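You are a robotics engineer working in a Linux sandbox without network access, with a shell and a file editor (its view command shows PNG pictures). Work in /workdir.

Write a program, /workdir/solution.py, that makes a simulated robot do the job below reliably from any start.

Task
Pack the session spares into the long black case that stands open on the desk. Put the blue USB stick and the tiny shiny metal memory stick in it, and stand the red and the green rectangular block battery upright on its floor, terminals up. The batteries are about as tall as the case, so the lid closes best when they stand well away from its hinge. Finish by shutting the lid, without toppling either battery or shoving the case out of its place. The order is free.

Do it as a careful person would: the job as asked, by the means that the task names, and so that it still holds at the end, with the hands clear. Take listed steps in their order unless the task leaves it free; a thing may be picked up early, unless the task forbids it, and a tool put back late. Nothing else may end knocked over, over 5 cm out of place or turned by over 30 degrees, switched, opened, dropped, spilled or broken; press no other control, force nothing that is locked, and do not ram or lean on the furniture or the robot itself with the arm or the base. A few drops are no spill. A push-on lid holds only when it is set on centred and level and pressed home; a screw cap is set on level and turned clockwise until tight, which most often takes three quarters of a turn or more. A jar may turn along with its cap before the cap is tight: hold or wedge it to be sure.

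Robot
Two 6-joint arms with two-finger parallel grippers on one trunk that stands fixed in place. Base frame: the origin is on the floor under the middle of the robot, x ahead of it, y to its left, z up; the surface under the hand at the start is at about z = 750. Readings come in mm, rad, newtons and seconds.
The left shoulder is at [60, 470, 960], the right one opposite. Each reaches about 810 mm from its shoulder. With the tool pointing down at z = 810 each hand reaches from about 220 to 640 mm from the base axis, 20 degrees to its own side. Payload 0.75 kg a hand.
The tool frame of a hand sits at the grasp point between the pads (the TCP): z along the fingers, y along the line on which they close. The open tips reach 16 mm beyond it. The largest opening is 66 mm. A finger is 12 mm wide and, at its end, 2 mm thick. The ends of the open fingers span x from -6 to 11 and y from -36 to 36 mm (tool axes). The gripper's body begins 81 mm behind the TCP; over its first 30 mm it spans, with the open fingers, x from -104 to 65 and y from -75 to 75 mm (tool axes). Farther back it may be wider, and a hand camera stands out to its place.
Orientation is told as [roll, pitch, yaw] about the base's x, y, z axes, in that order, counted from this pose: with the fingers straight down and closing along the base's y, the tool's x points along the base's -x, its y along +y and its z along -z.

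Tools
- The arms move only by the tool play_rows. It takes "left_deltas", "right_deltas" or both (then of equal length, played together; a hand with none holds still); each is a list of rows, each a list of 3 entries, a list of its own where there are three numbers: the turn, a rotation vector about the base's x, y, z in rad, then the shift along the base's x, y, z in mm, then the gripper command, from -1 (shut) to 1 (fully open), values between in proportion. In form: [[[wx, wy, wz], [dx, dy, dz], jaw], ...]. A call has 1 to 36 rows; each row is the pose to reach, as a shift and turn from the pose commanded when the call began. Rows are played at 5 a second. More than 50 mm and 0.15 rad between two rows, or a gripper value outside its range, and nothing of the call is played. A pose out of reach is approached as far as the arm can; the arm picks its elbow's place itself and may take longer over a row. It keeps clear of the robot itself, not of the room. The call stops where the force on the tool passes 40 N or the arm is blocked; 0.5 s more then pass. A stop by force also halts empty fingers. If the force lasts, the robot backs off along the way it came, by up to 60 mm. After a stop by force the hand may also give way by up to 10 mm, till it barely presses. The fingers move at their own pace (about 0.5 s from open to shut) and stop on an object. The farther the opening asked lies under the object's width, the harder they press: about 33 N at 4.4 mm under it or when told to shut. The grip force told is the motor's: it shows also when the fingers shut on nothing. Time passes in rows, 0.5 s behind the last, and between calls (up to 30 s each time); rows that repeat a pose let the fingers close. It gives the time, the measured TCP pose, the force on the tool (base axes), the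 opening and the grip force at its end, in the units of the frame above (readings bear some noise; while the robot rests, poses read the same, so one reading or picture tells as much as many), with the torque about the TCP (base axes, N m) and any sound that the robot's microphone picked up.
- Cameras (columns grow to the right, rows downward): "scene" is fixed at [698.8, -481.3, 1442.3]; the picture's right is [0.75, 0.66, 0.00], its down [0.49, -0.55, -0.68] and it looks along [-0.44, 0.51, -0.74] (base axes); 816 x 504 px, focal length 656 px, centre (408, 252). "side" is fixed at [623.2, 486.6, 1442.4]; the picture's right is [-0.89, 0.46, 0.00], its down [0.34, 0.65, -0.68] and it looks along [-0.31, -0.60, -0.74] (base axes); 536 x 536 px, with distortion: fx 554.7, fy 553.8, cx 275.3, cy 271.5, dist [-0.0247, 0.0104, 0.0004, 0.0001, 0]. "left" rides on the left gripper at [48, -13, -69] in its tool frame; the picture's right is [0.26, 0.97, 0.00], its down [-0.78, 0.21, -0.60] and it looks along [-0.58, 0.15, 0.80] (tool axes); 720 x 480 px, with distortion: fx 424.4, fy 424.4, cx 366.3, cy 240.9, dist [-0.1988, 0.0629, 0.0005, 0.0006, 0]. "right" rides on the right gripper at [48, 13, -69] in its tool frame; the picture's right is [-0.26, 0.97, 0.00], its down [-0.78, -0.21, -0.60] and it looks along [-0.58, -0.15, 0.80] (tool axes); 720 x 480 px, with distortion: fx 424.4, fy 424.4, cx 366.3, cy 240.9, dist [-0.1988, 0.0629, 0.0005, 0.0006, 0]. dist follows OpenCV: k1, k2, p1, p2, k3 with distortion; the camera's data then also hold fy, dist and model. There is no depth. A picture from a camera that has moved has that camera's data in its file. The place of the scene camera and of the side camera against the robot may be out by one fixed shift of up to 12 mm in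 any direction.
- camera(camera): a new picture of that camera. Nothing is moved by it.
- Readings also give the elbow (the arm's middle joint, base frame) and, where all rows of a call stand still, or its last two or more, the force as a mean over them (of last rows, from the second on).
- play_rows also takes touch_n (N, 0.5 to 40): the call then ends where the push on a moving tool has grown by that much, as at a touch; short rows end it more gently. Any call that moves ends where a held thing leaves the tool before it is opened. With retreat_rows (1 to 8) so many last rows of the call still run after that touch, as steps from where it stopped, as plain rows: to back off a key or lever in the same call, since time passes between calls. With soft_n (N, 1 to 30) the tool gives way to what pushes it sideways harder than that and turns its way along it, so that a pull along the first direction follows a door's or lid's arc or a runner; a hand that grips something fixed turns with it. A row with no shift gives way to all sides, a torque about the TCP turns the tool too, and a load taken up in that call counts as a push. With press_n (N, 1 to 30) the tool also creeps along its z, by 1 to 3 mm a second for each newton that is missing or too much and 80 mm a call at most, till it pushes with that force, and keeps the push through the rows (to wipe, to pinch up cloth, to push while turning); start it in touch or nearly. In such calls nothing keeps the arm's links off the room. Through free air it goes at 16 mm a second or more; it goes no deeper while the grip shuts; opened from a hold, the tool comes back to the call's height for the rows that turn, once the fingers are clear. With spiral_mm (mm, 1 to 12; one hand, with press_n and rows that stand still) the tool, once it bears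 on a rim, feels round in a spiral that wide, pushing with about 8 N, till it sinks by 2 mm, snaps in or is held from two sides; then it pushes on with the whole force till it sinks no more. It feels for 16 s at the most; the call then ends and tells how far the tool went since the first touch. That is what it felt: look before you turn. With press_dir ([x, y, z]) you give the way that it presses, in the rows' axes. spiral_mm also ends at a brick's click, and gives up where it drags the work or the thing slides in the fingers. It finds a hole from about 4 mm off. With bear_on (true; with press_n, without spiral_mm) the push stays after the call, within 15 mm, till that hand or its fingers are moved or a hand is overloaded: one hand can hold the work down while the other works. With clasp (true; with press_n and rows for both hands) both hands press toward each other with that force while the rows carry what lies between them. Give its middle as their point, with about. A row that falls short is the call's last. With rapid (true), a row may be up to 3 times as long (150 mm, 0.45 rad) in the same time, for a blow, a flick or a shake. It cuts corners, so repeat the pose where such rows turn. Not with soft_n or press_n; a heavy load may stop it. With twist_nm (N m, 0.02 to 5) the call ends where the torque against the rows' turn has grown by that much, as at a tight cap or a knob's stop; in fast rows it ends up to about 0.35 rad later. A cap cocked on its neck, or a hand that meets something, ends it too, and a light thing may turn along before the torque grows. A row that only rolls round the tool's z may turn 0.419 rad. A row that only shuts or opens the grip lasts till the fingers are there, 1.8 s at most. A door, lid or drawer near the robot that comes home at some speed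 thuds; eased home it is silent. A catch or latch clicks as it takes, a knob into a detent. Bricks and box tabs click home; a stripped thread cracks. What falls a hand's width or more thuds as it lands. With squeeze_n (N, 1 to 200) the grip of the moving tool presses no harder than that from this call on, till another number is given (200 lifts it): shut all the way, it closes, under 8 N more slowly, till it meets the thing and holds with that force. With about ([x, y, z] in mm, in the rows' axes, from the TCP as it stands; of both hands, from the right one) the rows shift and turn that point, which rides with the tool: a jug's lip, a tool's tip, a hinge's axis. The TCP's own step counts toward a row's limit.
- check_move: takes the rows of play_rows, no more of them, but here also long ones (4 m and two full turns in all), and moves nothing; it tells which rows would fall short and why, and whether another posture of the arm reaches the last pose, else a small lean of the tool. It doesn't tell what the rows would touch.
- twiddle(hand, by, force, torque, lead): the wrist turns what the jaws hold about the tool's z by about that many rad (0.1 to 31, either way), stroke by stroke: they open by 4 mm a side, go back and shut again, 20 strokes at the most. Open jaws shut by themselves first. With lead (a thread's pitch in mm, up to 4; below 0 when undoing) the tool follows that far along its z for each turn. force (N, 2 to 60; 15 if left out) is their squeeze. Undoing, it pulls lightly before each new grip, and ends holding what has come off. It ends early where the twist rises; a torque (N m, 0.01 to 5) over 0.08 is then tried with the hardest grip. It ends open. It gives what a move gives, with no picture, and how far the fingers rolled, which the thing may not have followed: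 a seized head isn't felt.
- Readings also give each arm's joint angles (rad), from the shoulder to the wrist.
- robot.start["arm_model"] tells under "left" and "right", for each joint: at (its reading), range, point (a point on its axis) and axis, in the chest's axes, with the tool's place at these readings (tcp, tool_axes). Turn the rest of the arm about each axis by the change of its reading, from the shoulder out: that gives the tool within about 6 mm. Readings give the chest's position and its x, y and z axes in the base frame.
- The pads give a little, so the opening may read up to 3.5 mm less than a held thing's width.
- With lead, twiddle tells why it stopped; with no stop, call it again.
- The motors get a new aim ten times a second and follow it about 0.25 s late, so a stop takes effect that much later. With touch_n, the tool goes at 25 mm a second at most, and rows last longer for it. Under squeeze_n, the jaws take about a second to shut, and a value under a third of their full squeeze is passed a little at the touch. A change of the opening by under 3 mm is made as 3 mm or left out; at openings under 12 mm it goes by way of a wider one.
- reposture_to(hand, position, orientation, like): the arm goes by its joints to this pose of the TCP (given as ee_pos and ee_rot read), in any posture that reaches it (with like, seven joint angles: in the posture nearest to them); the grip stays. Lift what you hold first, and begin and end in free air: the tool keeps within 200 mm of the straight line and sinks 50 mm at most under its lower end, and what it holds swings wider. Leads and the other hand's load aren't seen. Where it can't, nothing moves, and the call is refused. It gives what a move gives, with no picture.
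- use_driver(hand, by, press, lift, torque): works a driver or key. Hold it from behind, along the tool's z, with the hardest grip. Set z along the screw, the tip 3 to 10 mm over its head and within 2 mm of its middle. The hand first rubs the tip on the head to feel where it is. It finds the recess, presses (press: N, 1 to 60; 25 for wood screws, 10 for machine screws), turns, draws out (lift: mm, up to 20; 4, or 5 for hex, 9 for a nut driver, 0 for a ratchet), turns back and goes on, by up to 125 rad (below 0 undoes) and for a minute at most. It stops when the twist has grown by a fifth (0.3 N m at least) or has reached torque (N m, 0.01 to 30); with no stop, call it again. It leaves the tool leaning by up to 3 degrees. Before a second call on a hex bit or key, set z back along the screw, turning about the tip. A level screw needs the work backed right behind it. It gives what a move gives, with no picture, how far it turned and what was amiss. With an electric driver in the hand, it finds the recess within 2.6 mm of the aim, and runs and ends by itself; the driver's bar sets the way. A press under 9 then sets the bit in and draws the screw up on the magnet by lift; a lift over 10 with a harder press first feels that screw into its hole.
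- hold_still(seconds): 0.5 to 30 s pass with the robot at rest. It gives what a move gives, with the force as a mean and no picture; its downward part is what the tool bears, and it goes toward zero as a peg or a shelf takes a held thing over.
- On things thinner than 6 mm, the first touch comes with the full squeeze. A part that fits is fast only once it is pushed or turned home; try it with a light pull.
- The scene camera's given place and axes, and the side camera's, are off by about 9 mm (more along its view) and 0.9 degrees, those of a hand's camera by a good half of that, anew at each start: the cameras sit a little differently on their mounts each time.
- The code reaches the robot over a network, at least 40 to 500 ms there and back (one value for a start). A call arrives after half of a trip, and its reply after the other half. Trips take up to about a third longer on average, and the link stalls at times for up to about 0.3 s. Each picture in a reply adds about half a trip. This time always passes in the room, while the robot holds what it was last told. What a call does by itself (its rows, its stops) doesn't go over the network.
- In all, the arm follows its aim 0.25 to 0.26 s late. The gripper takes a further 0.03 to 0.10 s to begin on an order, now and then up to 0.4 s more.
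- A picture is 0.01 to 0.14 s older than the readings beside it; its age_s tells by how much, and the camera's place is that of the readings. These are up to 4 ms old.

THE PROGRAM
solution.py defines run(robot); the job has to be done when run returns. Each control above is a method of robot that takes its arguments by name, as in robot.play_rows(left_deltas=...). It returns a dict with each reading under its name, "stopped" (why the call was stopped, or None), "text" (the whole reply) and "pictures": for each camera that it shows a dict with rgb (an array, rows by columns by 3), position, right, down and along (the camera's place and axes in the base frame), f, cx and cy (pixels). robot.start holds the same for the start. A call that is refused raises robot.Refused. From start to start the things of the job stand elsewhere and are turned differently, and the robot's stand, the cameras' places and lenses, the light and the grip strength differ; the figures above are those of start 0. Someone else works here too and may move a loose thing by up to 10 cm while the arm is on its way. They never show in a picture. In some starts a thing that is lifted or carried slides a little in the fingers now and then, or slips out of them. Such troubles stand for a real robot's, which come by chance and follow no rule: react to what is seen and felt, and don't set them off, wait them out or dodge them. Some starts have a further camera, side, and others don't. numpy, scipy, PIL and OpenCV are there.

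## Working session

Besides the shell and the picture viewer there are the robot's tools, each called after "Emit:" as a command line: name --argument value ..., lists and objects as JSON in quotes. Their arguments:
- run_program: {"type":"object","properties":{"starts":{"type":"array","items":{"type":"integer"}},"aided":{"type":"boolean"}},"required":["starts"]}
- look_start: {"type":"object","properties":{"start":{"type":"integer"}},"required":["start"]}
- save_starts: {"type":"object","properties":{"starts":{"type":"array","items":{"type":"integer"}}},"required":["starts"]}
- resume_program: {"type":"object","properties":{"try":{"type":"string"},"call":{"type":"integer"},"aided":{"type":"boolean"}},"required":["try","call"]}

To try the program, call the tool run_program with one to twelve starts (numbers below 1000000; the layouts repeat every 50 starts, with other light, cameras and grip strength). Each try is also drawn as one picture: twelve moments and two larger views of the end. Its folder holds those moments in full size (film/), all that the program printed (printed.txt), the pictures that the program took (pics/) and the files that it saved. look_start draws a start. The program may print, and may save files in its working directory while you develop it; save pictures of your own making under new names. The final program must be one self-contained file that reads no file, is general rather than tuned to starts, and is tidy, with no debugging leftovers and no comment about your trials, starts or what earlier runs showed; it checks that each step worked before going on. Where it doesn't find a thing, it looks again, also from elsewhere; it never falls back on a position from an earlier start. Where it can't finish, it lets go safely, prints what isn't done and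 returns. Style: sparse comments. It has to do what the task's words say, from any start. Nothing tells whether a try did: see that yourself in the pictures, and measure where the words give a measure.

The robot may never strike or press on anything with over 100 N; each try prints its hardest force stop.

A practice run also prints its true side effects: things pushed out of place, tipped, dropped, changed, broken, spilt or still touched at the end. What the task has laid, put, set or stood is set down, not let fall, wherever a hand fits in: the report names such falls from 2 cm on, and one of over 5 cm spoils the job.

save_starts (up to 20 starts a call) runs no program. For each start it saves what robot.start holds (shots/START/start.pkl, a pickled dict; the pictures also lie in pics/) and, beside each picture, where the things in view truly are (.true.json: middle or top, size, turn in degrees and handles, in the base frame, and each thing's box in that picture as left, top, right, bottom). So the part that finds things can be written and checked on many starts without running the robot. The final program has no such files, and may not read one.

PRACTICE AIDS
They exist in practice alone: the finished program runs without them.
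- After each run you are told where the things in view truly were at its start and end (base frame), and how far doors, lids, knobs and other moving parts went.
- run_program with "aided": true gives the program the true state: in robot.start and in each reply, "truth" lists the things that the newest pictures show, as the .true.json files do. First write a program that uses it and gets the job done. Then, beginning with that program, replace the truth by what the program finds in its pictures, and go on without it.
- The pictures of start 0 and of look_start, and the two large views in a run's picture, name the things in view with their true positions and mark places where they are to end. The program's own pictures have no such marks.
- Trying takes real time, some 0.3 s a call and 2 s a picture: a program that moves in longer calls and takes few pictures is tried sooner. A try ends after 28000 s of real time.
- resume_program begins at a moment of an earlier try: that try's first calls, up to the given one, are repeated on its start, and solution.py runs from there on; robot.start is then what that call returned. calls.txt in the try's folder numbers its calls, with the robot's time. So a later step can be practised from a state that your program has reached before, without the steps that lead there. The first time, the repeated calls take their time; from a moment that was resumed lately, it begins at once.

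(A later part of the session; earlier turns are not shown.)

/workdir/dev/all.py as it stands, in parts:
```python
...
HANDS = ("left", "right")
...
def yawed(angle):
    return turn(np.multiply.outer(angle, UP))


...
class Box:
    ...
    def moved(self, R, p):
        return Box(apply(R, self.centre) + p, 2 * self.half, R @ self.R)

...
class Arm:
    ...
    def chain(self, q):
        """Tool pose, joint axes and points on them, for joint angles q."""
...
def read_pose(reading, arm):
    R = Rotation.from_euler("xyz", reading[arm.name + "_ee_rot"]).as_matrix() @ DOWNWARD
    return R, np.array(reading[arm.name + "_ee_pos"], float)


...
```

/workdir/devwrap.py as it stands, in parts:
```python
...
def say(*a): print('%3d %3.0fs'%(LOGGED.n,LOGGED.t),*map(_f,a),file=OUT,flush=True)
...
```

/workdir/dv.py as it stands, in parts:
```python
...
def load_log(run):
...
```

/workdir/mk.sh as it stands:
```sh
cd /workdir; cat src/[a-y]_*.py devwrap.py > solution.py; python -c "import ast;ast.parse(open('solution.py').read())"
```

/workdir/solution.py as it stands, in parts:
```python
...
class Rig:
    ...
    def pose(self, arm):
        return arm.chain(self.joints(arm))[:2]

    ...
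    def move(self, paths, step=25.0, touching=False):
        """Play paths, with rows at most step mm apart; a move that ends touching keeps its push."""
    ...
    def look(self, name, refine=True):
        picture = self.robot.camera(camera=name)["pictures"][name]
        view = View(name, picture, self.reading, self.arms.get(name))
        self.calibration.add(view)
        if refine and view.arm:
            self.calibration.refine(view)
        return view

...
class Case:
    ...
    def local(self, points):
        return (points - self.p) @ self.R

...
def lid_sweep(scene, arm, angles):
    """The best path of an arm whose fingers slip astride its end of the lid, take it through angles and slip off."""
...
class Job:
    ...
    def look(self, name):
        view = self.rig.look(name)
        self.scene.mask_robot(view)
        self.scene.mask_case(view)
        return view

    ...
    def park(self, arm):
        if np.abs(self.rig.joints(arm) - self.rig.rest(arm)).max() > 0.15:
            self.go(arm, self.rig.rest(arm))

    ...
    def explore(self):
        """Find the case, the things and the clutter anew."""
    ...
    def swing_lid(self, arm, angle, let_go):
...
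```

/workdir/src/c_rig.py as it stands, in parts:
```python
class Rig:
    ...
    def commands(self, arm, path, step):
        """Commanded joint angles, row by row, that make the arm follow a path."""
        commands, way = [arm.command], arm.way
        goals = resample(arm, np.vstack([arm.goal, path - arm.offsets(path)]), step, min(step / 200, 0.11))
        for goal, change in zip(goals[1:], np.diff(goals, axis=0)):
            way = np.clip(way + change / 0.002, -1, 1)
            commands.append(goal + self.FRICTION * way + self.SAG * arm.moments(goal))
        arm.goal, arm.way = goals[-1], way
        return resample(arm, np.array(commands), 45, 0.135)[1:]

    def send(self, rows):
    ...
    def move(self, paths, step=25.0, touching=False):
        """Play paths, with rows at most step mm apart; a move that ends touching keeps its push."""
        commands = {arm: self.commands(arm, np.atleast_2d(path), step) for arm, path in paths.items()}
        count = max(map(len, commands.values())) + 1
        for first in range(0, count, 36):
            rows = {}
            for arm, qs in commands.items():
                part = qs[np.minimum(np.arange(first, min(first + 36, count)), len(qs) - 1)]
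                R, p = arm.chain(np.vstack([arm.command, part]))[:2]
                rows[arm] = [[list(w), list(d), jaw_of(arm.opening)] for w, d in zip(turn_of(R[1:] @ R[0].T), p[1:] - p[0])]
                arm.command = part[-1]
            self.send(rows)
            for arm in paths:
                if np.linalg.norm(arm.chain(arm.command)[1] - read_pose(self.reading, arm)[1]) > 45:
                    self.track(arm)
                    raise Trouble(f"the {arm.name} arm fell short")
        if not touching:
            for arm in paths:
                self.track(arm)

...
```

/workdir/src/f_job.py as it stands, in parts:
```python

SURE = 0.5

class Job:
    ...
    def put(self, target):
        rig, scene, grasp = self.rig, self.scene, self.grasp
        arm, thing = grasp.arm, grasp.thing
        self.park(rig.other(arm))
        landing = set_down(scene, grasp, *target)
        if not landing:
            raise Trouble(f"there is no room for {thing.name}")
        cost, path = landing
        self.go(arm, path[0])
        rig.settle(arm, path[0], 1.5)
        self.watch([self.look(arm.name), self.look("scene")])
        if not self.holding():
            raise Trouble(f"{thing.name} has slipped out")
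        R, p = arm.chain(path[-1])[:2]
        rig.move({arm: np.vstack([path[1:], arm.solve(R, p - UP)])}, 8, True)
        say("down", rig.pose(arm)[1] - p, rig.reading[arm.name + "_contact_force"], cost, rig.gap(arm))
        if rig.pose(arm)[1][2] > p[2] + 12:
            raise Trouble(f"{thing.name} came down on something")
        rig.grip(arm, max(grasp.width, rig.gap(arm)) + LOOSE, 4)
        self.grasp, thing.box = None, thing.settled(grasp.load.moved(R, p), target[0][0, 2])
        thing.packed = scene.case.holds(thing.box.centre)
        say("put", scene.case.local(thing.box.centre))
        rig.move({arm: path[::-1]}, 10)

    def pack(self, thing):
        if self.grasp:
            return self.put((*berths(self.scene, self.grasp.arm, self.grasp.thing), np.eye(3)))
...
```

```bash
cd /workdir; cat runs/011_start2/out.txt | cut -c1-200; echo; sed -n 1,200p runs/011_start7/out.txt | cut -c1-200 | sed -n 18,60p; cat runs/006_start4/out.txt | cut -c1-220 | tail -22
```

```text
 14  16s case [431.5 -46.8   0.    2. ] 0.23
 14  16s the red battery 0.87 [462.  121.2 774. ]
 14  16s the green battery 0.83 [589.  94. 774.]
 14  16s the USB stick 0.85 [ 402.8 -367.   754.5]
 14  16s the memory stick 0.77 [ 526.5 -110.5  752.5]
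 14  16s plan the USB stick (1.98 0.12) None
 16  42s hover the USB stick 0.92 345.13 [-0.8  0.2  0. ]
 18  48s at grasp [-0.5  0.   1.2] (4.30 -0.40 5.30) 0.02 34.00
 20  51s gap 16.90 18.00
 24  65s down [0.9 0.8 4.4] (-12.20 -12.80 10.10) 1.86 16.90
 25  68s put [  5.7 -60.2 759.5]
 27  71s plan the memory stick None (7.41 4.97)
 33 102s   !! None click
 35 104s hover the memory stick 0.21 269.23 [-5.2  7.   0. ]
 37 104s moved the memory stick 0.33 132.66 [117.  75.   0.]

 45 106s plan the red battery (0.59 0.09) None
 47 109s hover the red battery 0.70 308.83 [ 0.8 -0.5  0. ]
 51 115s at grasp [-0.9  0.1 -1.1] (-3.10 4.80 -3.50) 0.00 34.00
 53 117s gap 16.30 18.00
 60 130s down [ 1.4 -1.3  0.7] (2.80 -3.80 5.20) 0.54 16.30
 61 133s put [-22.2  70.  779. ]
 63 136s plan the green battery None (2.98 1.15)
 70 160s   !! None click
 72 165s hover the green battery 0.90 343.07 [-0.8 -0.8  0. ]
 74 170s at grasp [-0.1 -0.5  0.6] (-16.80 13.30 2.80) 0.85 42.00
 76 173s gap 25.50 26.00
 90 212s down [12.7 -8.8 44.5] (-2.20 1.00 33.70) 1.62 25.80
 91 215s put [-22.  20. 779.]
103 248s press 4 [-1.1 55.   4.4] (-8.00 -7.60 7.00) True
104 249s press 0 [ 0.7 56.1  3.9] (-6.00 -5.40 10.30) True
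105 250s press -4 [ 1.7 56.9  3.7] (-8.10 -6.60 13.10) True
106 251s press -8 [ 2.7 58.   3.1] (-9.10 -9.00 16.70) True
107 252s press -12 [ 3.3 58.9  3.1] (-9.80 -10.00 20.80) True
110 257s clicked True
(0, 0) 68.0 true [ 428.5 -331.   844.9] lead [  1.4   1.1 -14.9] [-0.5 -0.7  0. ] F [13.7, 6.7, -3.5] 33.0 [('stops so far', '1, the hardest at 46 N')]
(0, -3) 69.0 true [ 428.5 -334.1  844.1] lead [  1.4   1.2 -14.1] [-0.5 -0.9  0. ] F [16.6, 6.6, -2.5] 33.0 [('stops so far', '1, the hardest at 46 N')]
[115.0, ([380.0, 0.0, 776.0], -90.0)] 73.0 true [ 502.8 -148.8  956.7] lead [  0.1   4.7 -19.3] [-0.2 -0.   0.9] F [-16.0, -8.6, -0.1] 0.0 [('stops so far', '1, the hardest at 46 N')]
[115.0, ([380.0, 0.0, 776.0], -90.0)] 75.7 true [503.  -88.1 896.5] lead [ -0.1   4.1 -19.1] [-0.5  0.   0.6] F [-16.1, -10.9, 2.0] 0.0 [('stops so far', '1, the hardest at 46 N')]
(115, [110.1, ([380.0, 0.0, 776.0], -90.0)]) 78.0 true [485.8 -88.  887.6] lead [-1.9  3.9 -1. ] [ 0.2 -1.3  1. ] F [20.3, 10.9, -2.7] 0.0 [('stops so far', '1, the hardest at 46 N')]
(105, [102.2, ([380.0, 0.0, 776.0], -90.0)]) 79.9 true [471.7 -87.5 896.1] lead [-1.4  3.5 -2. ] [ 0.2 -1.3  0.8] F [16.6, 9.8, -3.0] 0.0 [('stops so far', '1, the hardest at 46 N')]
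(95, [95.0, ([380.0, 0.0, 776.0], -90.0)]) 81.8 true [457.7 -87.3 902. ] lead [-2.   3.2 -2.9] [ 0.2 -1.3  0.9] F [17.9, 11.2, -3.4] 0.0 [('stops so far', '1, the hardest at 46 N')]
(85, [87.7, ([380.0, 0.0, 776.0], -90.0)]) 83.7 true [443.  -87.7 906.1] lead [-2.7  3.5 -4.5] [ 0.2 -1.1  0.9] F [16.9, 9.9, -1.9] 0.0 [('stops so far', '1, the hardest at 46 N')]
(70, [75.3, ([380.0, 0.0, 776.0], -90.0)]) 86.0 true [419.7 -87.3 906.1] lead [-2.7  3.1 -6. ] [ 0.1 -1.1  0.9] F [16.7, 10.5, -3.6] 0.0 [('stops so far', '1, the hardest at 46 N')]
('back', [75.3, ([380.0, 0.0, 776.0], -90.0)]) 89.5 true [445.9 -85.8 931.3] lead [  0.3   1.6 -20.8] [-0.8  0.4  0.7] F [-15.3, -8.7, -0.6] 0.0 [('stops so far', '1, the hardest at 46 N')]
(55, [61.1, ([380.0, 0.0, 776.0], -90.0)]) 93.5 true [397.4 -87.1 900. ] lead [-2.4  2.8 -7.3] [ 0.3 -0.9  1. ] F [15.7, 10.3, -2.7] 0.0 [('stops so far', '1, the hardest at 46 N')]
(40, [-0.0, ([380.0, 0.0, 776.0], -90.0)]) 95.8 true [377.1 -87.3 888.5] lead [-1.5  3.1 -8.7] [ 0.  -0.8  0.9] F [13.8, 10.1, -3.8] 0.0 [('heard', 'click'), ('stops so far', '1, the hardest at 46 N')]
('back', [-0.0, ([380.0, 0.0, 776.0], -90.0)]) 99.3 true [394.1 -86.6 910.8] lead [ 1.5  2.3 -7.2] [ 0.4 -0.6  0.8] F [-3.6, -0.2, -7.8] 0.0 [('stops so far', '1, the hardest at 46 N')]
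(25, [-0.0, ([380.0, 0.0, 776.0], -90.0)]) 103.2 true [362.1 -87.  874.2] lead [ -1.9   2.7 -11.9] [-0.  -0.6  0.8] F [11.5, 8.0, -4.8] 0.0 [('stops so far', '1, the hardest at 46 N')]
(12, [-0.0, ([380.0, 0.0, 776.0], -90.0)]) 105.5 true [353.7 -86.7 865. ] lead [ -2.9   2.4 -20.8] [-0.8  0.1  0.8] F [7.3, 4.2, 1.0] 0.0 [('stops so far', '1, the hardest at 46 N')]
('back', [-0.0, ([380.0, 0.0, 776.0], -90.0)]) 109.0 true [355.6 -88.2 881.6] lead [ 1.7  3.8 -6.9] [ 0.7 -0.6  0.9] F [0.3, 2.0, -9.2] 0.0 [('stops so far', '1, the hardest at 46 N')]
(14, [-0.0, ([380.0, 0.0, 776.0], -90.0)]) 113.7 true [348.9 -85.6 853.2] lead [ -3.    1.1 -27.2] [-1.1  0.9  0.9] F [2.7, 0.8, 5.3] 0.0 [('stops so far', '1, the hardest at 46 N')]
(8, [-0.0, ([380.0, 0.0, 776.0], -90.0)]) 115.4 true [348.8 -85.3 847.4] lead [ -2.9   0.9 -27.3] [-1.2  0.9  1.1] F [2.3, 0.5, 5.4] 0.0 [('stops so far', '1, the hardest at 46 N')]
(2, [-0.0, ([380.0, 0.0, 776.0], -90.0)]) 117.1 true [348.3 -85.3 841.6] lead [ -2.4   0.9 -27.5] [-1.3  1.   0.8] F [2.5, 0.7, 4.8] 0.0 [('stops so far', '1, the hardest at 46 N')]
(-4, [-0.0, ([380.0, 0.0, 776.0], -90.0)]) 118.8 true [347.7 -85.7 834.6] lead [ -1.8   1.3 -26.6] [-1.1  0.9  0.7] F [-1.0, -1.3, 2.7] 0.0 [('stops so far', '1, the hardest at 46 N')]
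(-10, [-0.0, ([380.0, 0.0, 776.0], -90.0)]) 120.5 true [347.  -85.6 827.8] lead [ -1.1   1.2 -25.7] [-1.2  0.5  0.7] F [0.5, 0.0, 5.1] 0.0 [('stops so far', '1, the hardest at 46 N')]
[-0.0, ([380.0, 0.0, 776.0], -90.0)] 122.7 true [347.3 -87.2 938.4] lead [-1.1  2.8 -6. ] [ 0.9 -0.7  0.9] F [-1.6, -0.4, -9.3] 0.0 [('stops so far', '1, the hardest at 46 N')]
```

```bash
cd /workdir; cat shots/3/pics/*scene*.true.json | head -80; python - <<'E'
exec(open('dv.py').read())
L=load_log('011_start7')
print(L[70][2]['text'])
for i in range(66,73):
    n,kw,r=L[i]
    if n!='camera':
        for h in HANDS:
            if h+'_deltas' in kw: print(i,h,len(kw[h+'_deltas']),r[h+'_ee_pos'],r[h+'_contact_force'],r[h+'_finger_gap'])
E
```

```text
{"time_s": 0.0, "things": [{"name": "usb stick", "centre": [473.0, -170.0, 754.0], "size": [58.0, 18.0, 9.0], "yaw": 60.0, "tilt": 0, "foot_top_z": [750.0, 759.0], "box": [294, 404, 343, 434]}, {"name": "microphone case inside", "top": [430.0, 0.0, 755.0], "size": [210.0, 90.0], "yaw": -90.0}, {"name": "memory stick", "centre": [460.0, -312.0, 752.0], "size": [40.0, 12.0, 5.0], "yaw": -115.0, "tilt": 0, "foot_top_z": [750.0, 755.0], "box": [179, 408, 214, 428]}, {"name": "block battery", "centre": [372.0, 228.0, 774.0], "size": [26.0, 18.0, 48.0], "yaw": 94.0, "tilt": 0, "foot_top_z": [750.0, 798.0], "box": [615, 308, 646, 342]}, {"name": "block battery", "centre": [565.0, 188.0, 774.0], "size": [26.0, 18.0, 48.0], "yaw": 3.0, "tilt": 0, "foot_top_z": [750.0, 798.0], "box": [633, 441, 666, 485]}, {"name": "microphone case lid", "centre": [505.0, 0.0, 848.0], "handles": [[526.0, 0.0, 894.0]], "moves": "turns", "axis": [0.0, 1.0, 0.0], "pivot": [480.0, 0.0, 802.0], "now": 115.0, "shut_open": [0.0, 115.0], "box": [368, 367, 590, 403]}, {"name":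 "microphone case", "centre": [430.0, 0.0, 776.0], "size": [220.0, 100.0, 52.0], "yaw": -90.0, "tilt": 0, "foot_top_z": [750.0, 802.0], "box": [366, 320, 561, 423]}, {"name": "percussion shaker", "centre": [665.0, 185.0, 805.0], "size": [44.0, 44.0, 110.0], "yaw": -90.0, "tilt": 0, "foot_top_z": [750.0, 860.0], "box": [680, 491, 726, 504]}, {"name": "cassette", "centre": [655.0, 290.0, 755.0], "size": [100.0, 64.0, 11.0], "yaw": -96.0, "tilt": 0, "foot_top_z": [750.0, 760.0]}, {"name": "touch stylus", "centre": [640.0, 50.0, 754.0], "size": [125.0, 10.0, 8.0], "yaw": -85.0, "tilt": 0, "foot_top_z": [750.0, 758.0]}, {"name": "screen cleaning pad", "centre": [735.0, 70.0, 764.0], "size": [85.0, 45.0, 28.0], "yaw": -98.0, "tilt": 0, "foot_top_z": [750.0, 777.0]}, {"name": "rechargeable battery", "centre": [750.0, 239.0, 761.0], "size": [50.0, 14.0, 14.0], "yaw": 0.0, "tilt": 11, "foot_top_z": [753.0, 770.0]}, {"name": "cassette", "centre": [670.0, 420.0, 755.0], "size": [100.0, 64.0, 11.0], "yaw": -86.0, "tilt": 0, "foot_top_z": [750.0, 760.0]}]}t: 159.6
left_ee_pos: [354.4, 66.8, 867.7]
left_ee_rot: [0.063, -0.035, -3.032]
left_contact_force: [3.0, -5.4, -4.4]
left_wrist_torque: [-0.05, 0.07, 0.03]
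left_finger_gap: 27.4
left_gripper_force: 0.1
left_joint angles: [0.915, 0.578, 0.0, 1.375, 0.068, 1.154, -2.142]
left_elbow: [190.1, 300.9, 1179.2]
right_ee_pos: [334.1, -106.2, 820.9]
right_ee_rot: [1.04, 0.213, -0.07]
right_contact_force: [3.2, 1.9, 4.6]
right_wrist_torque: [-0.26, -0.13, -0.03]
right_finger_gap: 25.8
right_gripper_force: 0.1
right_joint angles: [0.592, 0.539, 0.0, 2.131, 1.798, 0.873, -0.791]
right_elbow: [229.9, -356.0, 1187.1]
right joints allow a turn about the tool's z of: [3.84, -2.269]
chest position: [0.1, -0.0, 960.2]
chest axes: [[1.0, 0.0, 0.0], [0.0, 1.0, 0.0], [0.0, 0.0, 1.0]]
heard: click
66 right 2 [458.9, -149.5, 872.0] [8.3, 3.6, -8.3] 25.8
68 right 7 [459.7, -107.6, 876.0] [-12.0, -7.9, 4.5] 25.8
69 right 36 [358.1, -108.4, 859.0] [3.9, 2.1, 5.6] 26.0
70 right 16 [334.1, -106.2, 820.9] [3.2, 1.9, 4.6] 25.8
71 left 23 [513.9, 109.4, 865.7] [-15.8, 11.3, 2.1] 45.4
```

```bash
cd /workdir; cat > x1.py <<'E'

def lidnow():
    for t in LOGGED.truth or []:
        if 'lid' in t['name']: return t['now']
def _run(robot):
    job=Job(robot); rig=job.rig; job.explore(); arm=rig.arms['right']
    job.swing_lid(arm, np.radians(20), False); say('lid',lidnow())
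    path=lid_sweep(job.scene,arm,np.radians(np.linspace(20,10,6)))[1]
    for q in path[4:-3]:
        rig.move({arm:q},3); say('lid',lidnow(),rig.reading.get('heard'))
    for q in np.linspace(path[-4],path[-2],15)[1:]:
        rig.move({arm:q},3); say('out',job.scene.case.local(rig.pose(arm)[1]),lidnow(),rig.reading.get('heard'))
    rig.move({arm:path[-1]},3); job.look('scene'); say('end',lidnow())
    job.park(arm)
E
cat src/[a-y]_*.py devwrap.py x1.py > solution.py
```

```text
(no output)
```

Emit:
run_program --starts '[3]' --aided true

```text
start 3: the program ran to its end; ended at 92 s after 44 calls; force stops 0; side effects: none; picture: runs/013_start3/film.png
truly, at the start (base frame, mm): usb stick middle [473.0, -170.0, 754.0], turned 60.0 degrees; microphone case inside top [430.0, 0.0, 755.0], turned -90.0 degrees; memory stick middle [460.0, -312.0, 752.0], turned -115.0 degrees; block battery middle [372.0, 228.0, 774.0], turned 94.0 degrees; block battery middle [565.0, 188.0, 774.0], turned 3.0 degrees; microphone case lid middle [505.0, 0.0, 848.0], turned to 115.0 degrees (shut 0.0, open 115.0); microphone case middle [430.0, 0.0, 776.0], turned -90.0 degrees; percussion shaker middle [665.0, 185.0, 805.0], turned -90.0 degrees; cassette middle [655.0, 290.0, 755.0], turned -96.0 degrees; touch stylus middle [640.0, 50.0, 754.0], turned -85.0 degrees; screen cleaning pad middle [735.0, 70.0, 764.0], turned -98.0 degrees; rechargeable battery middle [750.0, 239.0, 761.0], turned 0.0 degrees; cassette middle [670.0, 420.0, 755.0], turned -86.0 degrees
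truly, at the end (base frame, mm): usb stick middle [473.0, -170.0, 754.0], turned 60.0 degrees; microphone case inside top [431.0, 2.0, 755.0], turned -90.0 degrees; memory stick middle [460.0, -312.0, 752.0], turned -115.0 degrees; block battery middle [372.0, 228.0, 774.0], turned 94.0 degrees; block battery middle [565.0, 188.0, 774.0], turned 3.0 degrees; microphone case lid middle [429.0, 2.0, 805.0], turned to -0.0 degrees (shut 0.0, open 115.0); microfibre cloth middle [521.0, -549.0, 753.0], its own corners [[355.0, -379.0, 753.0], [353.0, -703.0, 754.0], [676.0, -711.0, 753.0], [678.0, -388.0, 755.0]], 100% lying open; cassette middle [655.0, 290.0, 755.0], turned -96.0 degrees; cassette middle [670.0, 420.0, 755.0], turned -86.0 degrees; percussion shaker middle [665.0, 185.0, 805.0], turned -90.0 degrees; mug middle [675.0, 570.0, 797.0], turned 50.0 degrees; microphone case middle [431.0, 2.0, 776.0], turned -90.0 degrees
truly, parts that move: microphone case lid turns from 0 (shut) to 115 (open) degrees: 115 at the start, -0 to 115 on the way, -0 at the end
```

```bash
cd /workdir; cat runs/013_start3/out.txt
```

```text
 14  15s case [422.8   0.    0.    2. ] 0.21
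 14  15s find the red battery ((0.83 1075.63 [365. 228. 774.]) (0.30 1134.36 [364.  238.5 763. ]))
 14  15s find the green battery ((0.81 936.26 [557.2 187.5 774. ]) (0.25 1006.41 [566.5 182.5 759. ]))
 14  15s find the USB stick ((0.88 852.61 [ 463.  -174.8  754.5]) (0.22 553.51 [645.2 314.5 754.5]))
 14  15s find the memory stick ((0.80 410.78 [ 453.2 -311.5  752.5]) (0.42 473.90 [630.8  88.  752.5]))
 18  41s watch [11.4 13. ] [ 0.   0.  -2.3  0. ]
 21  55s lid 14.80
 23  64s lid 12.10 None
 24  66s lid 9.50 None
 25  67s lid 7.50 None
 26  69s lid 5.60 None
 27  70s lid 3.40 None
 28  71s out [ -29.1 -108.7  823.9] 3.40 None
 29  73s   !! None click
 29  73s out [ -26.4 -112.9  824.4] -0.00 click
 30  74s out [ -28.1 -113.6  825.4] -0.00 None
 31  75s out [ -27.7 -115.4  824.9] -0.00 None
 32  76s out [ -29.3 -117.8  823.9] -0.00 None
 33  77s out [ -29.8 -120.3  823.9] -0.00 None
 34  78s out [ -27.4 -122.2  825.3] -0.00 None
 35  79s out [ -29.2 -123.7  825.2] -0.00 None
 36  80s out [ -28.7 -126.8  826.7] -0.00 None
 37  82s out [ -28.5 -127.5  823.1] -0.00 None
 38  83s out [ -28.2 -129.3  825.2] -0.00 None
 39  84s out [ -28.6 -132.5  823.6] -0.00 None
 40  85s out [ -28.1 -132.6  826. ] -0.00 None
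 41  86s out [ -28.1 -135.7  824.9] -0.00 None
 43  88s end -0.00
```

```bash
cd /workdir; python - <<'E'
import re
p='src/f_job.py'; s=open(p).read()
s=s.replace("SURE = 0.5","SURE = 0.42")
s=s.replace("""        rig.move({arm: path[::-1]}, 10)

    def pack""","""        rig.move({arm: path[::-1]}, 10)
        self.park(arm)

    def pack""")
open(p,'w').write(s)
p='src/c_rig.py'; s=open(p).read()
s=s.replace("""                if np.linalg.norm(arm.chain(arm.command)[1] - read_pose(self.reading, arm)[1]) > 45:""","""                if np.linalg.norm(arm.chain(arm.command)[1] - read_pose(self.reading, arm)[1]) > 65:""")
open(p,'w').write(s)
p='devwrap.py'; s=open(p).read()
s=s.replace("""            return r
        return call""","""            if r.get('truth') and name!='camera': s.report(r)
            return r
        return call
    def report(s,r):
        job=globals().get('JOB')
        if not job or not job.scene.case: return
        for t in s.truth:
            if t['name']=='microphone case': s.case=np.r_[t['centre'][:2],0],yawed(np.radians(t['yaw']+90))
        if not hasattr(s,'case'): return
        g=job.grasp; keep=job.rig.reading; job.rig.reading=r
        est=job.scene.case.local(g.load.moved(*job.rig.pose(g.arm)).centre) if g else None
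        job.rig.reading=keep
        for t in s.truth:
            if t['name'] in('block battery','usb stick','memory stick'):
                c=(np.array(t['centre'])-s.case[0])@s.case[1]; key=(t['name'],*t['centre'],t['yaw'],t['tilt'])
                if key not in s.known:
                    s.known[key]=1; say('     T',t['name'][:5],c,t['yaw'],t['tilt'],'true-est',c-est if g else '')
            if t['name']=='microphone case' or 'lid' in t['name']:
                key=(t['name'],t['now']) if 'now' in t else (*t['centre'],t['yaw'])
                if key not in s.known: s.known[key]=1; say('     T',key)
_init=Job.__init__
def _ini(self,robot):
    global JOB
    _init(self,robot); JOB=self
Job.__init__=_ini""")
open(p,'w').write(s)
E
sh mk.sh
```

```text
(no output)
```

Emit:
run_program --starts '[7,3,2]' --aided true

```text
start 7: the program ran to its end; ended at 273 s after 115 calls; force stops 0; side effects: none; picture: runs/014_start7/film.png
truly, at the start (base frame, mm): usb stick middle [324.0, -273.0, 754.0], turned -46.0 degrees; microphone case inside top [380.0, 0.0, 755.0], turned -90.0 degrees; memory stick middle [431.0, -213.0, 752.0], turned 50.0 degrees; block battery middle [318.0, 142.0, 774.0], turned -99.0 degrees; block battery middle [524.0, 94.0, 774.0], turned -133.0 degrees; microphone case lid middle [455.0, 0.0, 848.0], turned to 115.0 degrees (shut 0.0, open 115.0); microphone case middle [380.0, 0.0, 776.0], turned -90.0 degrees; percussion shaker middle [615.0, 185.0, 805.0], turned -90.0 degrees; touch stylus middle [590.0, 50.0, 754.0], turned -85.0 degrees
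truly, at the end (base frame, mm): usb stick middle [394.0, -55.0, 759.0], turned 0.0 degrees; microphone case inside top [382.0, 2.0, 755.0], turned -89.0 degrees; memory stick middle [393.0, -17.0, 757.0], turned -180.0 degrees; block battery middle [358.0, 72.0, 779.0], turned -179.0 degrees; block battery middle [359.0, 23.0, 779.0], turned -89.0 degrees; microphone case lid middle [380.0, 2.0, 806.0], turned to 0.9 degrees (shut 0.0, open 115.0); microfibre cloth middle [471.0, -549.0, 753.0], its own corners [[305.0, -379.0, 753.0], [303.0, -703.0, 754.0], [626.0, -711.0, 753.0], [628.0, -388.0, 755.0]], 100% lying open; cassette middle [605.0, 290.0, 755.0], turned -96.0 degrees; cassette middle [620.0, 420.0, 755.0], turned -86.0 degrees; percussion shaker middle [615.0, 185.0, 805.0], turned -90.0 degrees; microphone case middle [382.0, 2.0, 776.0], turned -89.0 degrees; rechargeable battery middle [700.0, 301.0, 761.0], turned 0.0 degrees; green patch lead middle [699.0, -266.0, 771.0]; rechargeable battery middle [700.0, 269.0, 761.0], turned 0.0 degrees; battery tray middle [700.0, 270.0, 758.0], turned -90.0 degrees
truly, parts that move: microphone case lid turns from 0 (shut) to 115 (open) degrees: 115 at the start, 0.8 to 115 on the way, 0.9 at the end; tape stop key slides from 0 (shut) to 4 (open) mm: -0 at the start, -0 to -0 on the way, -0 at the end; tape rewind key slides from 0 (shut) to 4 (open) mm: -0 at the start, -0 to -0 on the way, -0 at the end

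start 3: the program ran to its end; ended at 273 s after 112 calls; force stops 0; side effects: none; picture: runs/014_start3/film.png
truly, at the start (base frame, mm): usb stick middle [473.0, -170.0, 754.0], turned 60.0 degrees; microphone case inside top [430.0, 0.0, 755.0], turned -90.0 degrees; memory stick middle [460.0, -312.0, 752.0], turned -115.0 degrees; block battery middle [372.0, 228.0, 774.0], turned 94.0 degrees; block battery middle [565.0, 188.0, 774.0], turned 3.0 degrees; microphone case lid middle [505.0, 0.0, 848.0], turned to 115.0 degrees (shut 0.0, open 115.0); microphone case middle [430.0, 0.0, 776.0], turned -90.0 degrees; percussion shaker middle [665.0, 185.0, 805.0], turned -90.0 degrees; cassette middle [655.0, 290.0, 755.0], turned -96.0 degrees; touch stylus middle [640.0, 50.0, 754.0], turned -85.0 degrees; screen cleaning pad middle [735.0, 70.0, 764.0], turned -98.0 degrees; rechargeable battery middle [750.0, 239.0, 761.0], turned 0.0 degrees; cassette middle [670.0, 420.0, 755.0], turned -86.0 degrees
truly, at the end (base frame, mm): usb stick middle [442.0, -62.0, 759.0], turned 0.0 degrees; microphone case inside top [431.0, 1.0, 755.0], turned -90.0 degrees; memory stick middle [434.0, -19.0, 757.0], turned -1.0 degrees; block battery middle [407.0, 71.0, 779.0], turned 0.0 degrees; block battery middle [415.0, 18.0, 779.0], turned 2.0 degrees; microphone case lid middle [429.0, 1.0, 806.0], turned to 1.1 degrees (shut 0.0, open 115.0); microfibre cloth middle [521.0, -549.0, 753.0], its own corners [[355.0, -379.0, 753.0], [353.0, -703.0, 754.0], [676.0, -711.0, 753.0], [678.0, -388.0, 755.0]], 100% lying open; cassette middle [655.0, 290.0, 755.0], turned -96.0 degrees; percussion shaker middle [665.0, 185.0, 805.0],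 turned -90.0 degrees; microphone case middle [431.0, 1.0, 776.0], turned -90.0 degrees
truly, parts that move: microphone case lid turns from 0 (shut) to 115 (open) degrees: 115 at the start, 0.9 to 115 on the way, 1.1 at the end; second bay spring contact slides from 0 (shut) to 3 (open) mm: -0 at the start, -0 to -0 on the way, -0 at the end

start 2: the program ran to its end; ended at 382 s after 158 calls; force stops 0; side effects: none; picture: runs/014_start2/film.png
truly, at the start (base frame, mm): usb stick middle [403.0, -369.0, 754.0], turned 1.0 degrees; microphone case inside top [430.0, -50.0, 755.0], turned -90.0 degrees; memory stick middle [525.0, -114.0, 752.0], turned -121.0 degrees; block battery middle [463.0, 119.0, 774.0], turned 111.0 degrees; block battery middle [590.0, 90.0, 774.0], turned 30.0 degrees; microphone case lid middle [505.0, -50.0, 848.0], turned to 115.0 degrees (shut 0.0, open 115.0); microphone case middle [430.0, -50.0, 776.0], turned -90.0 degrees; percussion shaker middle [665.0, 135.0, 805.0], turned -90.0 degrees; touch stylus middle [640.0, -1.0, 754.0], turned -85.0 degrees; cassette middle [655.0, 240.0, 755.0], turned -96.0 degrees
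truly, at the end (base frame, mm): usb stick middle [431.0, -115.0, 759.0], turned -179.0 degrees; microphone case inside top [431.0, -52.0, 755.0], turned -90.0 degrees; memory stick middle [434.0, -70.0, 757.0], turned -179.0 degrees; block battery middle [411.0, 17.0, 779.0], turned 180.0 degrees; block battery middle [583.0, 100.0, 774.0], turned 39.0 degrees; microphone case lid middle [502.0, -52.0, 850.0], turned to 109.8 degrees (shut 0.0, open 115.0); microfibre cloth middle [520.0, -599.0, 753.0], its own corners [[355.0, -430.0, 753.0], [353.0, -753.0, 754.0], [676.0, -761.0, 753.0], [678.0, -438.0, 755.0]], 100% lying open; microphone case middle [431.0, -52.0, 776.0], turned -90.0 degrees; cassette middle [670.0, 370.0, 755.0], turned -86.0 degrees; mug middle [675.0, 520.0, 797.0], turned 50.0 degrees; cassette middle [655.0, 240.0, 755.0], turned -96.0 degrees; percussion shaker middle [665.0, 135.0, 805.0], turned -90.0 degrees
truly, parts that move: microphone case lid turns from 0 (shut) to 115 (open) degrees: 115 at the start, 4.5 to 115 on the way, 109.8 at the end; tape stop key slides from 0 (shut) to 4 (open) mm: -0 at the start, -0 to -0 on the way, -0 at the end
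the USB stick is not where it was
stopped in row 9 (left hand): the held thing left the tool; the commanded pose is now the measured one
no free way for the right arm
no free way for the right arm
```

```bash
cd /workdir; cat runs/014_start7/out.txt | cut -c1-150
```

```text
 14  14s case [377.5   3.7   0.    2. ] 0.18
 14  14s find the red battery ((0.71 431.15 [314.2 146.2 774. ]) (0.31 474.62 [308.2 138.8 763. ]))
 14  14s find the green battery ((0.77 795.29 [521.2  98.2 774. ]) (0.26 807.87 [528.2 106.2 763. ]))
 14  14s find the USB stick ((0.83 584.52 [ 317.2 -266.2  754.5]) (0.30 743.31 [596.  320.  754.5]))
 14  14s find the memory stick ((0.83 673.63 [ 428.8 -210.   752.5]) (0.34 431.90 [586.   92.5 752.5]))
 14  14s choose the USB stick True ((1.96 0.26 right False))
 15  40s      T usb s [ -56. -273.  754.] -46.00 0 true-est 
 15  40s      T memor [  51. -213.  752.] 50.00 0 true-est 
 15  40s      T block [-62. 142. 774.] -99.00 0 true-est 
 15  40s      T block [144.  94. 774.] -133.00 0 true-est 
 15  40s      T (microphone case lid 115.00)
 15  40s      T (380.00 0.00 776.00 -90.00)
 16  40s confirm the USB stick 0.94 319.82 [-0.8  0.8  0. ]
 19  45s confirm the USB stick 0.94 355.16 [0. 0. 0.]
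 20  47s at grasp [0.2 0.8 0.6] (1.90 2.00 6.60) 0.11 34.00
 21  49s      T usb s [ -55. -273.  755.] -45.00 0 true-est 
 21  49s gap 16.80 18.00
 22  52s      T usb s [ -59. -268.  820.] -46.00 0 true-est [ 7.7 -4.2 -0.4]
 23  55s      T usb s [ 13. -59. 824.] 0.00 0 true-est [ 8.   0.6 -1.2]
 24  56s      T usb s [ 13. -59. 820.] 0.00 0 true-est [ 8.3  1.2 -1.4]
 25  57s      T usb s [ 15. -57. 821.] 0.00 0 true-est [ 8.3  1.5 -0.6]
 26  58s      T usb s [ 14. -61. 819.] 1.00 1 true-est [ 8.4  1.8 -0.7]
 28  58s watch [15.4 17.9] [-3.   0.  -2.6  0. ]
 29  61s      T usb s [ 16. -57. 771.] -1.00 25 true-est [8.3 1.5 4.4]
 29  61s down [1.6 1.6 7.1] (-7.30 -9.40 10.90) 1.70 16.80
 30  63s      T usb s [ 11. -57. 759.] -1.00 0 true-est [ 4.   2.3 -0.3]
 30  63s put [  6.  -60.1 759.5]
 32  72s choose the memory stick True ((1.95 0.33 right False))
 34  76s confirm the memory stick 0.73 270.11 [-0.2  0.   0. ]
 37  81s confirm the memory stick 0.75 302.77 [-0.5 -0.5  0. ]
 38  83s at grasp [ 0.2 -1.   0. ] (0.30 1.20 8.20) 0.19 30.82
 39  85s      T memor [  49. -214.  752.] 38.00 1 true-est 
 39  85s gap 10.90 12.00
 40  88s      T memor [  58. -207.  812.] 38.00 1 true-est [-1.6 -0.7 -0.9]
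 41  95s      T memor [ 10. -19. 820.] 180.00 1 true-est [ 3.9  0.9 -2.6]
 42  96s      T memor [ 10. -19. 817.] -180.00 1 true-est [ 4.2  0.7 -2.9]
 44  96s watch [18.4 18. ] [-1.5  0.8 -1.3  0. ]
 45  99s      T memor [ 10. -19. 757.] 180.00 1 true-est [ 3.4  1.1 -2.9]
 45  99s down [0.6 0.1 2.4] (-4.40 -6.80 7.10) 1.62 10.90
 46 102s      T memor [ 10. -19. 757.] 180.00 0 true-est [ 3.5 -0.  -0.8]
 46 102s put [  6.  -20.1 757.5]
 48 110s choose the red battery True ((0.59 0.09 left False) (7.84 4.23 right False))
 50 114s confirm the red battery 0.71 311.57 [ 1.  -0.8  0. ]
 53 117s confirm the red battery 0.76 334.83 [-0.2  0.   0. ]
 55 120s at grasp [ 0.3 -0.1 -1. ] (-5.30 5.90 4.60) 0.01 34.00
 56 122s      T block [-60. 142. 774.] -100.00 0 true-est 
 56 122s gap 16.30 18.00
 57 125s      T block [-61. 142. 838.] -99.00 1 true-est [ 0.4 -1.   0.2]
 58 129s      T block [-25.  71. 842.] -180.00 0 true-est [-1.2  1.2 -1.8]
 59 130s      T block [-22.  71. 840.] -179.00 1 true-est [-0.8  0.8 -2. ]
 61 130s watch [28.1 28.1] [ 0.7  0.  -1.   0. ]
 62 133s      T block [-23.  70. 779.] -180.00 1 true-est [-0.8  1.1 -2.2]
 62 133s down [-0.2 -1.   2.1] (2.90 -4.40 9.70) 0.56 16.30
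 63 135s      T block [-23.  70. 779.] -180.00 0 true-est [-0.2 -0.1  1.3]
 63 135s put [-22.2  70.  779. ]
 65 144s choose the green battery True ((7.94 4.95 left False) (4.80 0.97 left True))
 70 152s watch [19.1 20.1] [-1.5  1.5 -0.5  0. ]
 72 163s      T (microphone case lid 36.70)
 73 166s      T (microphone case lid 6.80)
 74 170s      T (microphone case lid 6.50)
 75 170s confirm the green battery 0.90 358.14 [0. 0. 0.]
 76 172s      T (microphone case lid 6.30)
 77 173s      T (microphone case lid 6.10)
 78 173s confirm the green battery 0.85 392.27 [-0.2  0.   0. ]
 79 176s      T (microphone case lid 6.00)
 79 176s at grasp [-0.8 -0.9  0.4] (-17.60 12.50 4.60) 0.86 42.00
 80 178s      T block [143.  94. 774.] -128.00 0 true-est 
 80 178s      T (microphone case lid 5.90)
 80 178s gap 25.30 26.00
 81 180s      T block [129. 111. 828.] -127.00 1 true-est [0.4 1.3 0.4]
 81 180s      T (microphone case lid 5.70)
 82 185s      T block [-62. 380. 950.] -135.00 18 true-est [-0.8 -1.2  0. ]
 82 185s      T (microphone case lid 5.40)
 83 193s      T usb s [ 11. -57. 759.] 0.00 0 true-est [  74.3 -438.5 -190.4]
 83 193s      T memor [ 10. -19. 757.] -180.00 0 true-est [  73.3 -400.5 -192.4]
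 83 193s      T block [-24.  71. 779.] -179.00 0 true-est [  39.3 -310.5 -170.4]
 83 193s      T block [-65. 380. 950.] -135.00 18 true-est [-1.7 -1.5  0.6]
 83 193s      T (microphone case lid 76.80)
 83 193s      T (381.00 0.00 776.00 -90.00)
 84 197s      T block [-65. 381. 950.] -135.00 18 true-est [-1.9 -1.   0. ]
 84 197s      T (microphone case lid 108.70)
 85 199s      T block [-66. 381. 950.] -135.00 18 true-est [-2.9 -1.   0. ]
 85 199s      T (microphone case lid 109.30)
 87 210s      T block [-25.  21. 842.] -90.00 0 true-est [-1.6  1.3  0.3]
 89 210s watch [17.2 18.5] [ 2.2  0.7 -2.1  0. ]
 90 213s      T block [-23.  21. 779.] -90.00 0 true-est [-1.1  1.3 -0.4]
 90 213s down [ 0.  -0.2  0.5] (2.10 -4.80 6.50) 1.58 25.30
 91 215s put [-22.  20. 779.]
 98 230s inspect the red battery 0.41 223.50 [ 1.2  0.8 -0. ]
 98 230s inspect the green battery 0.63 297.12 [ 1.2 -1.5 -0. ]
 98 230s inspect the USB stick 0.63 305.45 [-1.2  4.2  0. ]
 98 230s inspect the memory stick 0.07 410.90 [-17.2   7.    0. ]
104 244s watch [10.7 13.3] [ 2.2 -0.8  1.1  0. ]
106 255s      T (microphone case lid 38.80)
107 259s      T (microphone case lid 7.50)
108 261s      T memor [ 10. -19. 757.] 180.00 0 true-est 
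108 261s      T (microphone case lid 0.90)
108 261s clicked False
110 265s press 4 810.59 (-5.40 -1.80 6.20) False
111 266s press 0 809.19 (-7.80 -5.40 10.10) False
112 267s      T usb s [ 12. -57. 759.] 0.00 0 true-est 
112 267s      T memor [ 11. -19. 757.] -180.00 0 true-est 
112 267s      T block [-23.  70. 779.] -179.00 0 true-est 
112 267s      T block [-22.  21. 779.] -90.00 0 true-est 
112 267s      T (microphone case lid 0.80)
112 267s      T (381.00 1.00 776.00 -90.00)
112 267s press -4 808.76 (-10.50 -8.00 13.90) False
113 268s      T usb s [ 11.  -57.2 759. ] 0.00 0 true-est 
113 268s      T memor [ 10.7 -19.2 757. ] -180.00 0 true-est 
113 268s      T block [-22.8  70.4 779. ] -179.00 0 true-est 
113 268s      T block [-22.6  20.4 779. ] -89.00 0 true-est 
113 268s      T (382.00 3.00 776.00 -89.00)
113 268s press -8 808.09 (-8.90 -8.70 17.50) False
114 270s      T usb s [ 11.  -57.2 759. ] 0.00 0 true-est 
114 270s      T memor [ 10.7 -19.2 757. ] -180.00 0 true-est 
114 270s      T block [-22.8  70.4 779. ] -179.00 0 true-est 
114 270s      T (382.00 2.00 776.00 -89.00)
```

```bash
cd /workdir; grep -v "T usb\|T memor" runs/014_start2/out.txt | cut -c1-150 | tail -62; grep "T block\|down\|put\|inspect" runs/014_start3/out.txt | cut -c1-150
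```

```text
 62 150s      T (microphone case lid 5.70)
 63 152s      T (microphone case lid 5.50)
 64 152s confirm the memory stick 0.76 302.86 [0. 0. 0.]
 65 155s      T (microphone case lid 5.20)
 66 156s      T (microphone case lid 5.10)
 67 157s      T (microphone case lid 5.00)
 68 158s at grasp [ 1.9 -0.9  1.1] (15.30 3.00 6.80) 4.61 39.55
 69 161s      T (microphone case lid 4.90)
 69 161s gap 10.80 12.00
 72 177s      T (microphone case lid 74.50)
 72 177s      T (431.00 -53.00 776.00 -90.00)
 73 182s      T (microphone case lid 107.00)
 74 184s      T (microphone case lid 110.00)
 81 199s watch [7.4 7.3] [0.7 0.  0.8 0. ]
 82 204s down [0.4 0.1 1.7] (4.10 4.60 5.20) 2.36 10.80
 83 207s put [  5.8 -20.2 757.5]
 85 215s choose the red battery True ((1.50 0.27 left False))
 87 218s confirm the red battery 0.93 334.26 [-0.2  2.   0. ]
 90 222s confirm the red battery 0.84 377.70 [0.  0.2 0. ]
 92 226s at grasp [ 0.7 -0.2 -0.7] (0.60 0.80 -4.80) 0.16 34.00
 93 229s      T block [ 31. 172. 775.] 110.00 0 true-est 
 93 229s gap 16.50 18.00
 94 232s      T block [ 24. 192. 834.] 110.00 0 true-est [-1.7 -0.5  1.2]
 95 236s      T block [-21.  72. 843.] -180.00 1 true-est [ 1.   1.4 -1.9]
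 96 237s      T block [-22.  70. 841.] -179.00 0 true-est [ 1.2  1.6 -2. ]
 97 238s      T block [-19.  73. 839.] -179.00 0 true-est [ 0.5  0.7 -2.8]
 98 239s      T block [-22.  71. 839.] -180.00 0 true-est [ 0.2  1.4 -2.6]
100 239s watch [14.5 15.7] [ 0.7 -0.7  0.   0. ]
101 244s      T block [-21.  69. 779.] -180.00 1 true-est [ 0.7  1.1 -2.4]
101 244s      T (microphone case lid 110.10)
101 244s down [ 0.2 -2.1  2.4] (4.80 -9.40 7.40) 1.16 16.50
102 246s      T block [-21.  68. 779.] -180.00 0 true-est [ 0.6  0.1 -0.5]
102 246s put [-22.   70.1 779. ]
104 253s choose the green battery True ((10.01 4.66 left False) (8.40 3.12 left True))
110 266s watch [10.8 13.3] [ 3.  -1.5  0.8  0. ]
112 277s      T (microphone case lid 39.50)
114 285s      T (microphone case lid 6.30)
115 285s confirm the green battery 0.77 352.54 [0.  0.8 0. ]
116 292s      T (microphone case lid 5.60)
118 293s confirm the green battery 0.82 414.52 [0. 0. 0.]
120 298s at grasp [-0.1 -0.4  0.1] (-13.60 9.70 1.30) 2.21 48.28
121 300s      T block [158. 141. 775.] 30.00 0 true-est 
121 300s gap 27.90 26.00
122 303s   !! stopped in row 9 (left hand): the held thing left the tool; the commanded pose is now the measured one None
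122 303s      T block [-21.  69. 779.] -180.00 0 true-est [-162.8  -92.   -26.1]
122 303s      T block [152. 153. 774.] 39.00 0 true-est [ 10.2  -8.  -31.1]
122 303s      T (microphone case lid 4.60)
122 303s TROUBLE stopped in row 9 (left hand): the held thing left the tool; the commanded pose is now the measured one
123 304s      T (microphone case lid 4.50)
125 316s      T block [-20.  69. 779.] 180.00 0 true-est 
125 316s      T (microphone case lid 76.30)
125 316s      T (431.00 -52.00 776.00 -90.00)
126 320s      T (microphone case lid 108.50)
127 323s      T (microphone case lid 109.80)
142 347s case [426.2 -49.    0.    2. ] 0.14
142 347s find the green battery ((0.84 616.57 [582.8 105.  774. ]) (0.37 616.70 [592.5  95.  759. ]))
142 347s choose the green battery True ((8.05 3.70 left False) (7.75 3.25 left True))
142 347s TROUBLE no free way for the right arm
158 380s case [426.2 -49.    0.    2. ] 0.15
158 380s find the green battery ((0.83 616.23 [582.2 105.  774. ]) (0.37 604.83 [592.5  95.  759. ]))
158 380s choose the green battery True ((7.90 3.55 left False) (7.73 3.23 left True))
158 380s TROUBLE no free way for the right arm
 15  45s      T block [-58. 228. 774.] 94.00 0 true-est 
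 15  45s      T block [135. 188. 774.] 3.00 0 true-est 
 32  85s down [ 1.5 -1.8 -0.7] (0.50 0.00 6.00) 2.47 17.00
 33  88s put [  5.7 -60.  759.5]
 52 130s down [-0.1  0.5  0.9] (-3.70 -4.90 3.60) 2.05 10.70
 53 132s put [  5.7 -20.1 757.5]
 64 154s      T block [-59. 229. 774.] 92.00 1 true-est 
 65 157s      T block [-59. 228. 839.] 93.00 1 true-est [-1.4  0.3  0.9]
 66 161s      T block [-22.  70. 846.] 0.00 1 true-est [-0.8  0.1  0.3]
 67 162s      T block [-23.  69. 842.] 0.00 1 true-est [-0.4 -1.   0.5]
 70 167s      T block [-24.  70. 779.] 0.00 0 true-est [-1.5 -0.4  0. ]
 70 167s down [-0.2  0.2 -0. ] (-4.00 4.50 6.50) 0.60 16.60
 71 169s put [-22.3  70.  779. ]
 82 196s      T block [135. 186. 775.] 3.00 7 true-est 
 83 199s      T block [120. 196. 829.] 3.00 7 true-est [ 0.1 -1.3  0.7]
 84 203s      T block [-19.  18. 851.] 1.00 7 true-est [-0.4 -2.5  2.3]
 85 204s      T block [-18.  17. 844.] 1.00 7 true-est [ 0.  -2.6  1.7]
 88 208s      T block [-16.  17. 780.] 1.00 7 true-est [ 0.1 -1.8  1.3]
 88 208s down [ 1.7 -1.3 -0.2] (2.60 -4.70 5.00) 1.79 16.60
 89 210s      T block [-16.  17. 779.] 2.00 0 true-est [ 0.6 -2.3  1.7]
 89 210s put [-18.   20.1 779. ]
 96 227s inspect the red battery 0.47 283.82 [-2.5  0.8 -0. ]
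 96 227s inspect the green battery 0.64 403.71 [ 0.5 -3.2 -0. ]
 96 227s inspect the USB stick 0.61 243.36 [-1.2 -1.3  0. ]
 96 227s inspect the memory stick 0.10 394.50 [-18.2  11.2   0. ]
110 267s      T block [-24.  70. 779.] 1.00 0 true-est 
110 267s      T block [-16.  17. 779.] 2.00 0 true-est 
111 269s      T block [-24.  70. 779.] 0.00 0 true-est 
```

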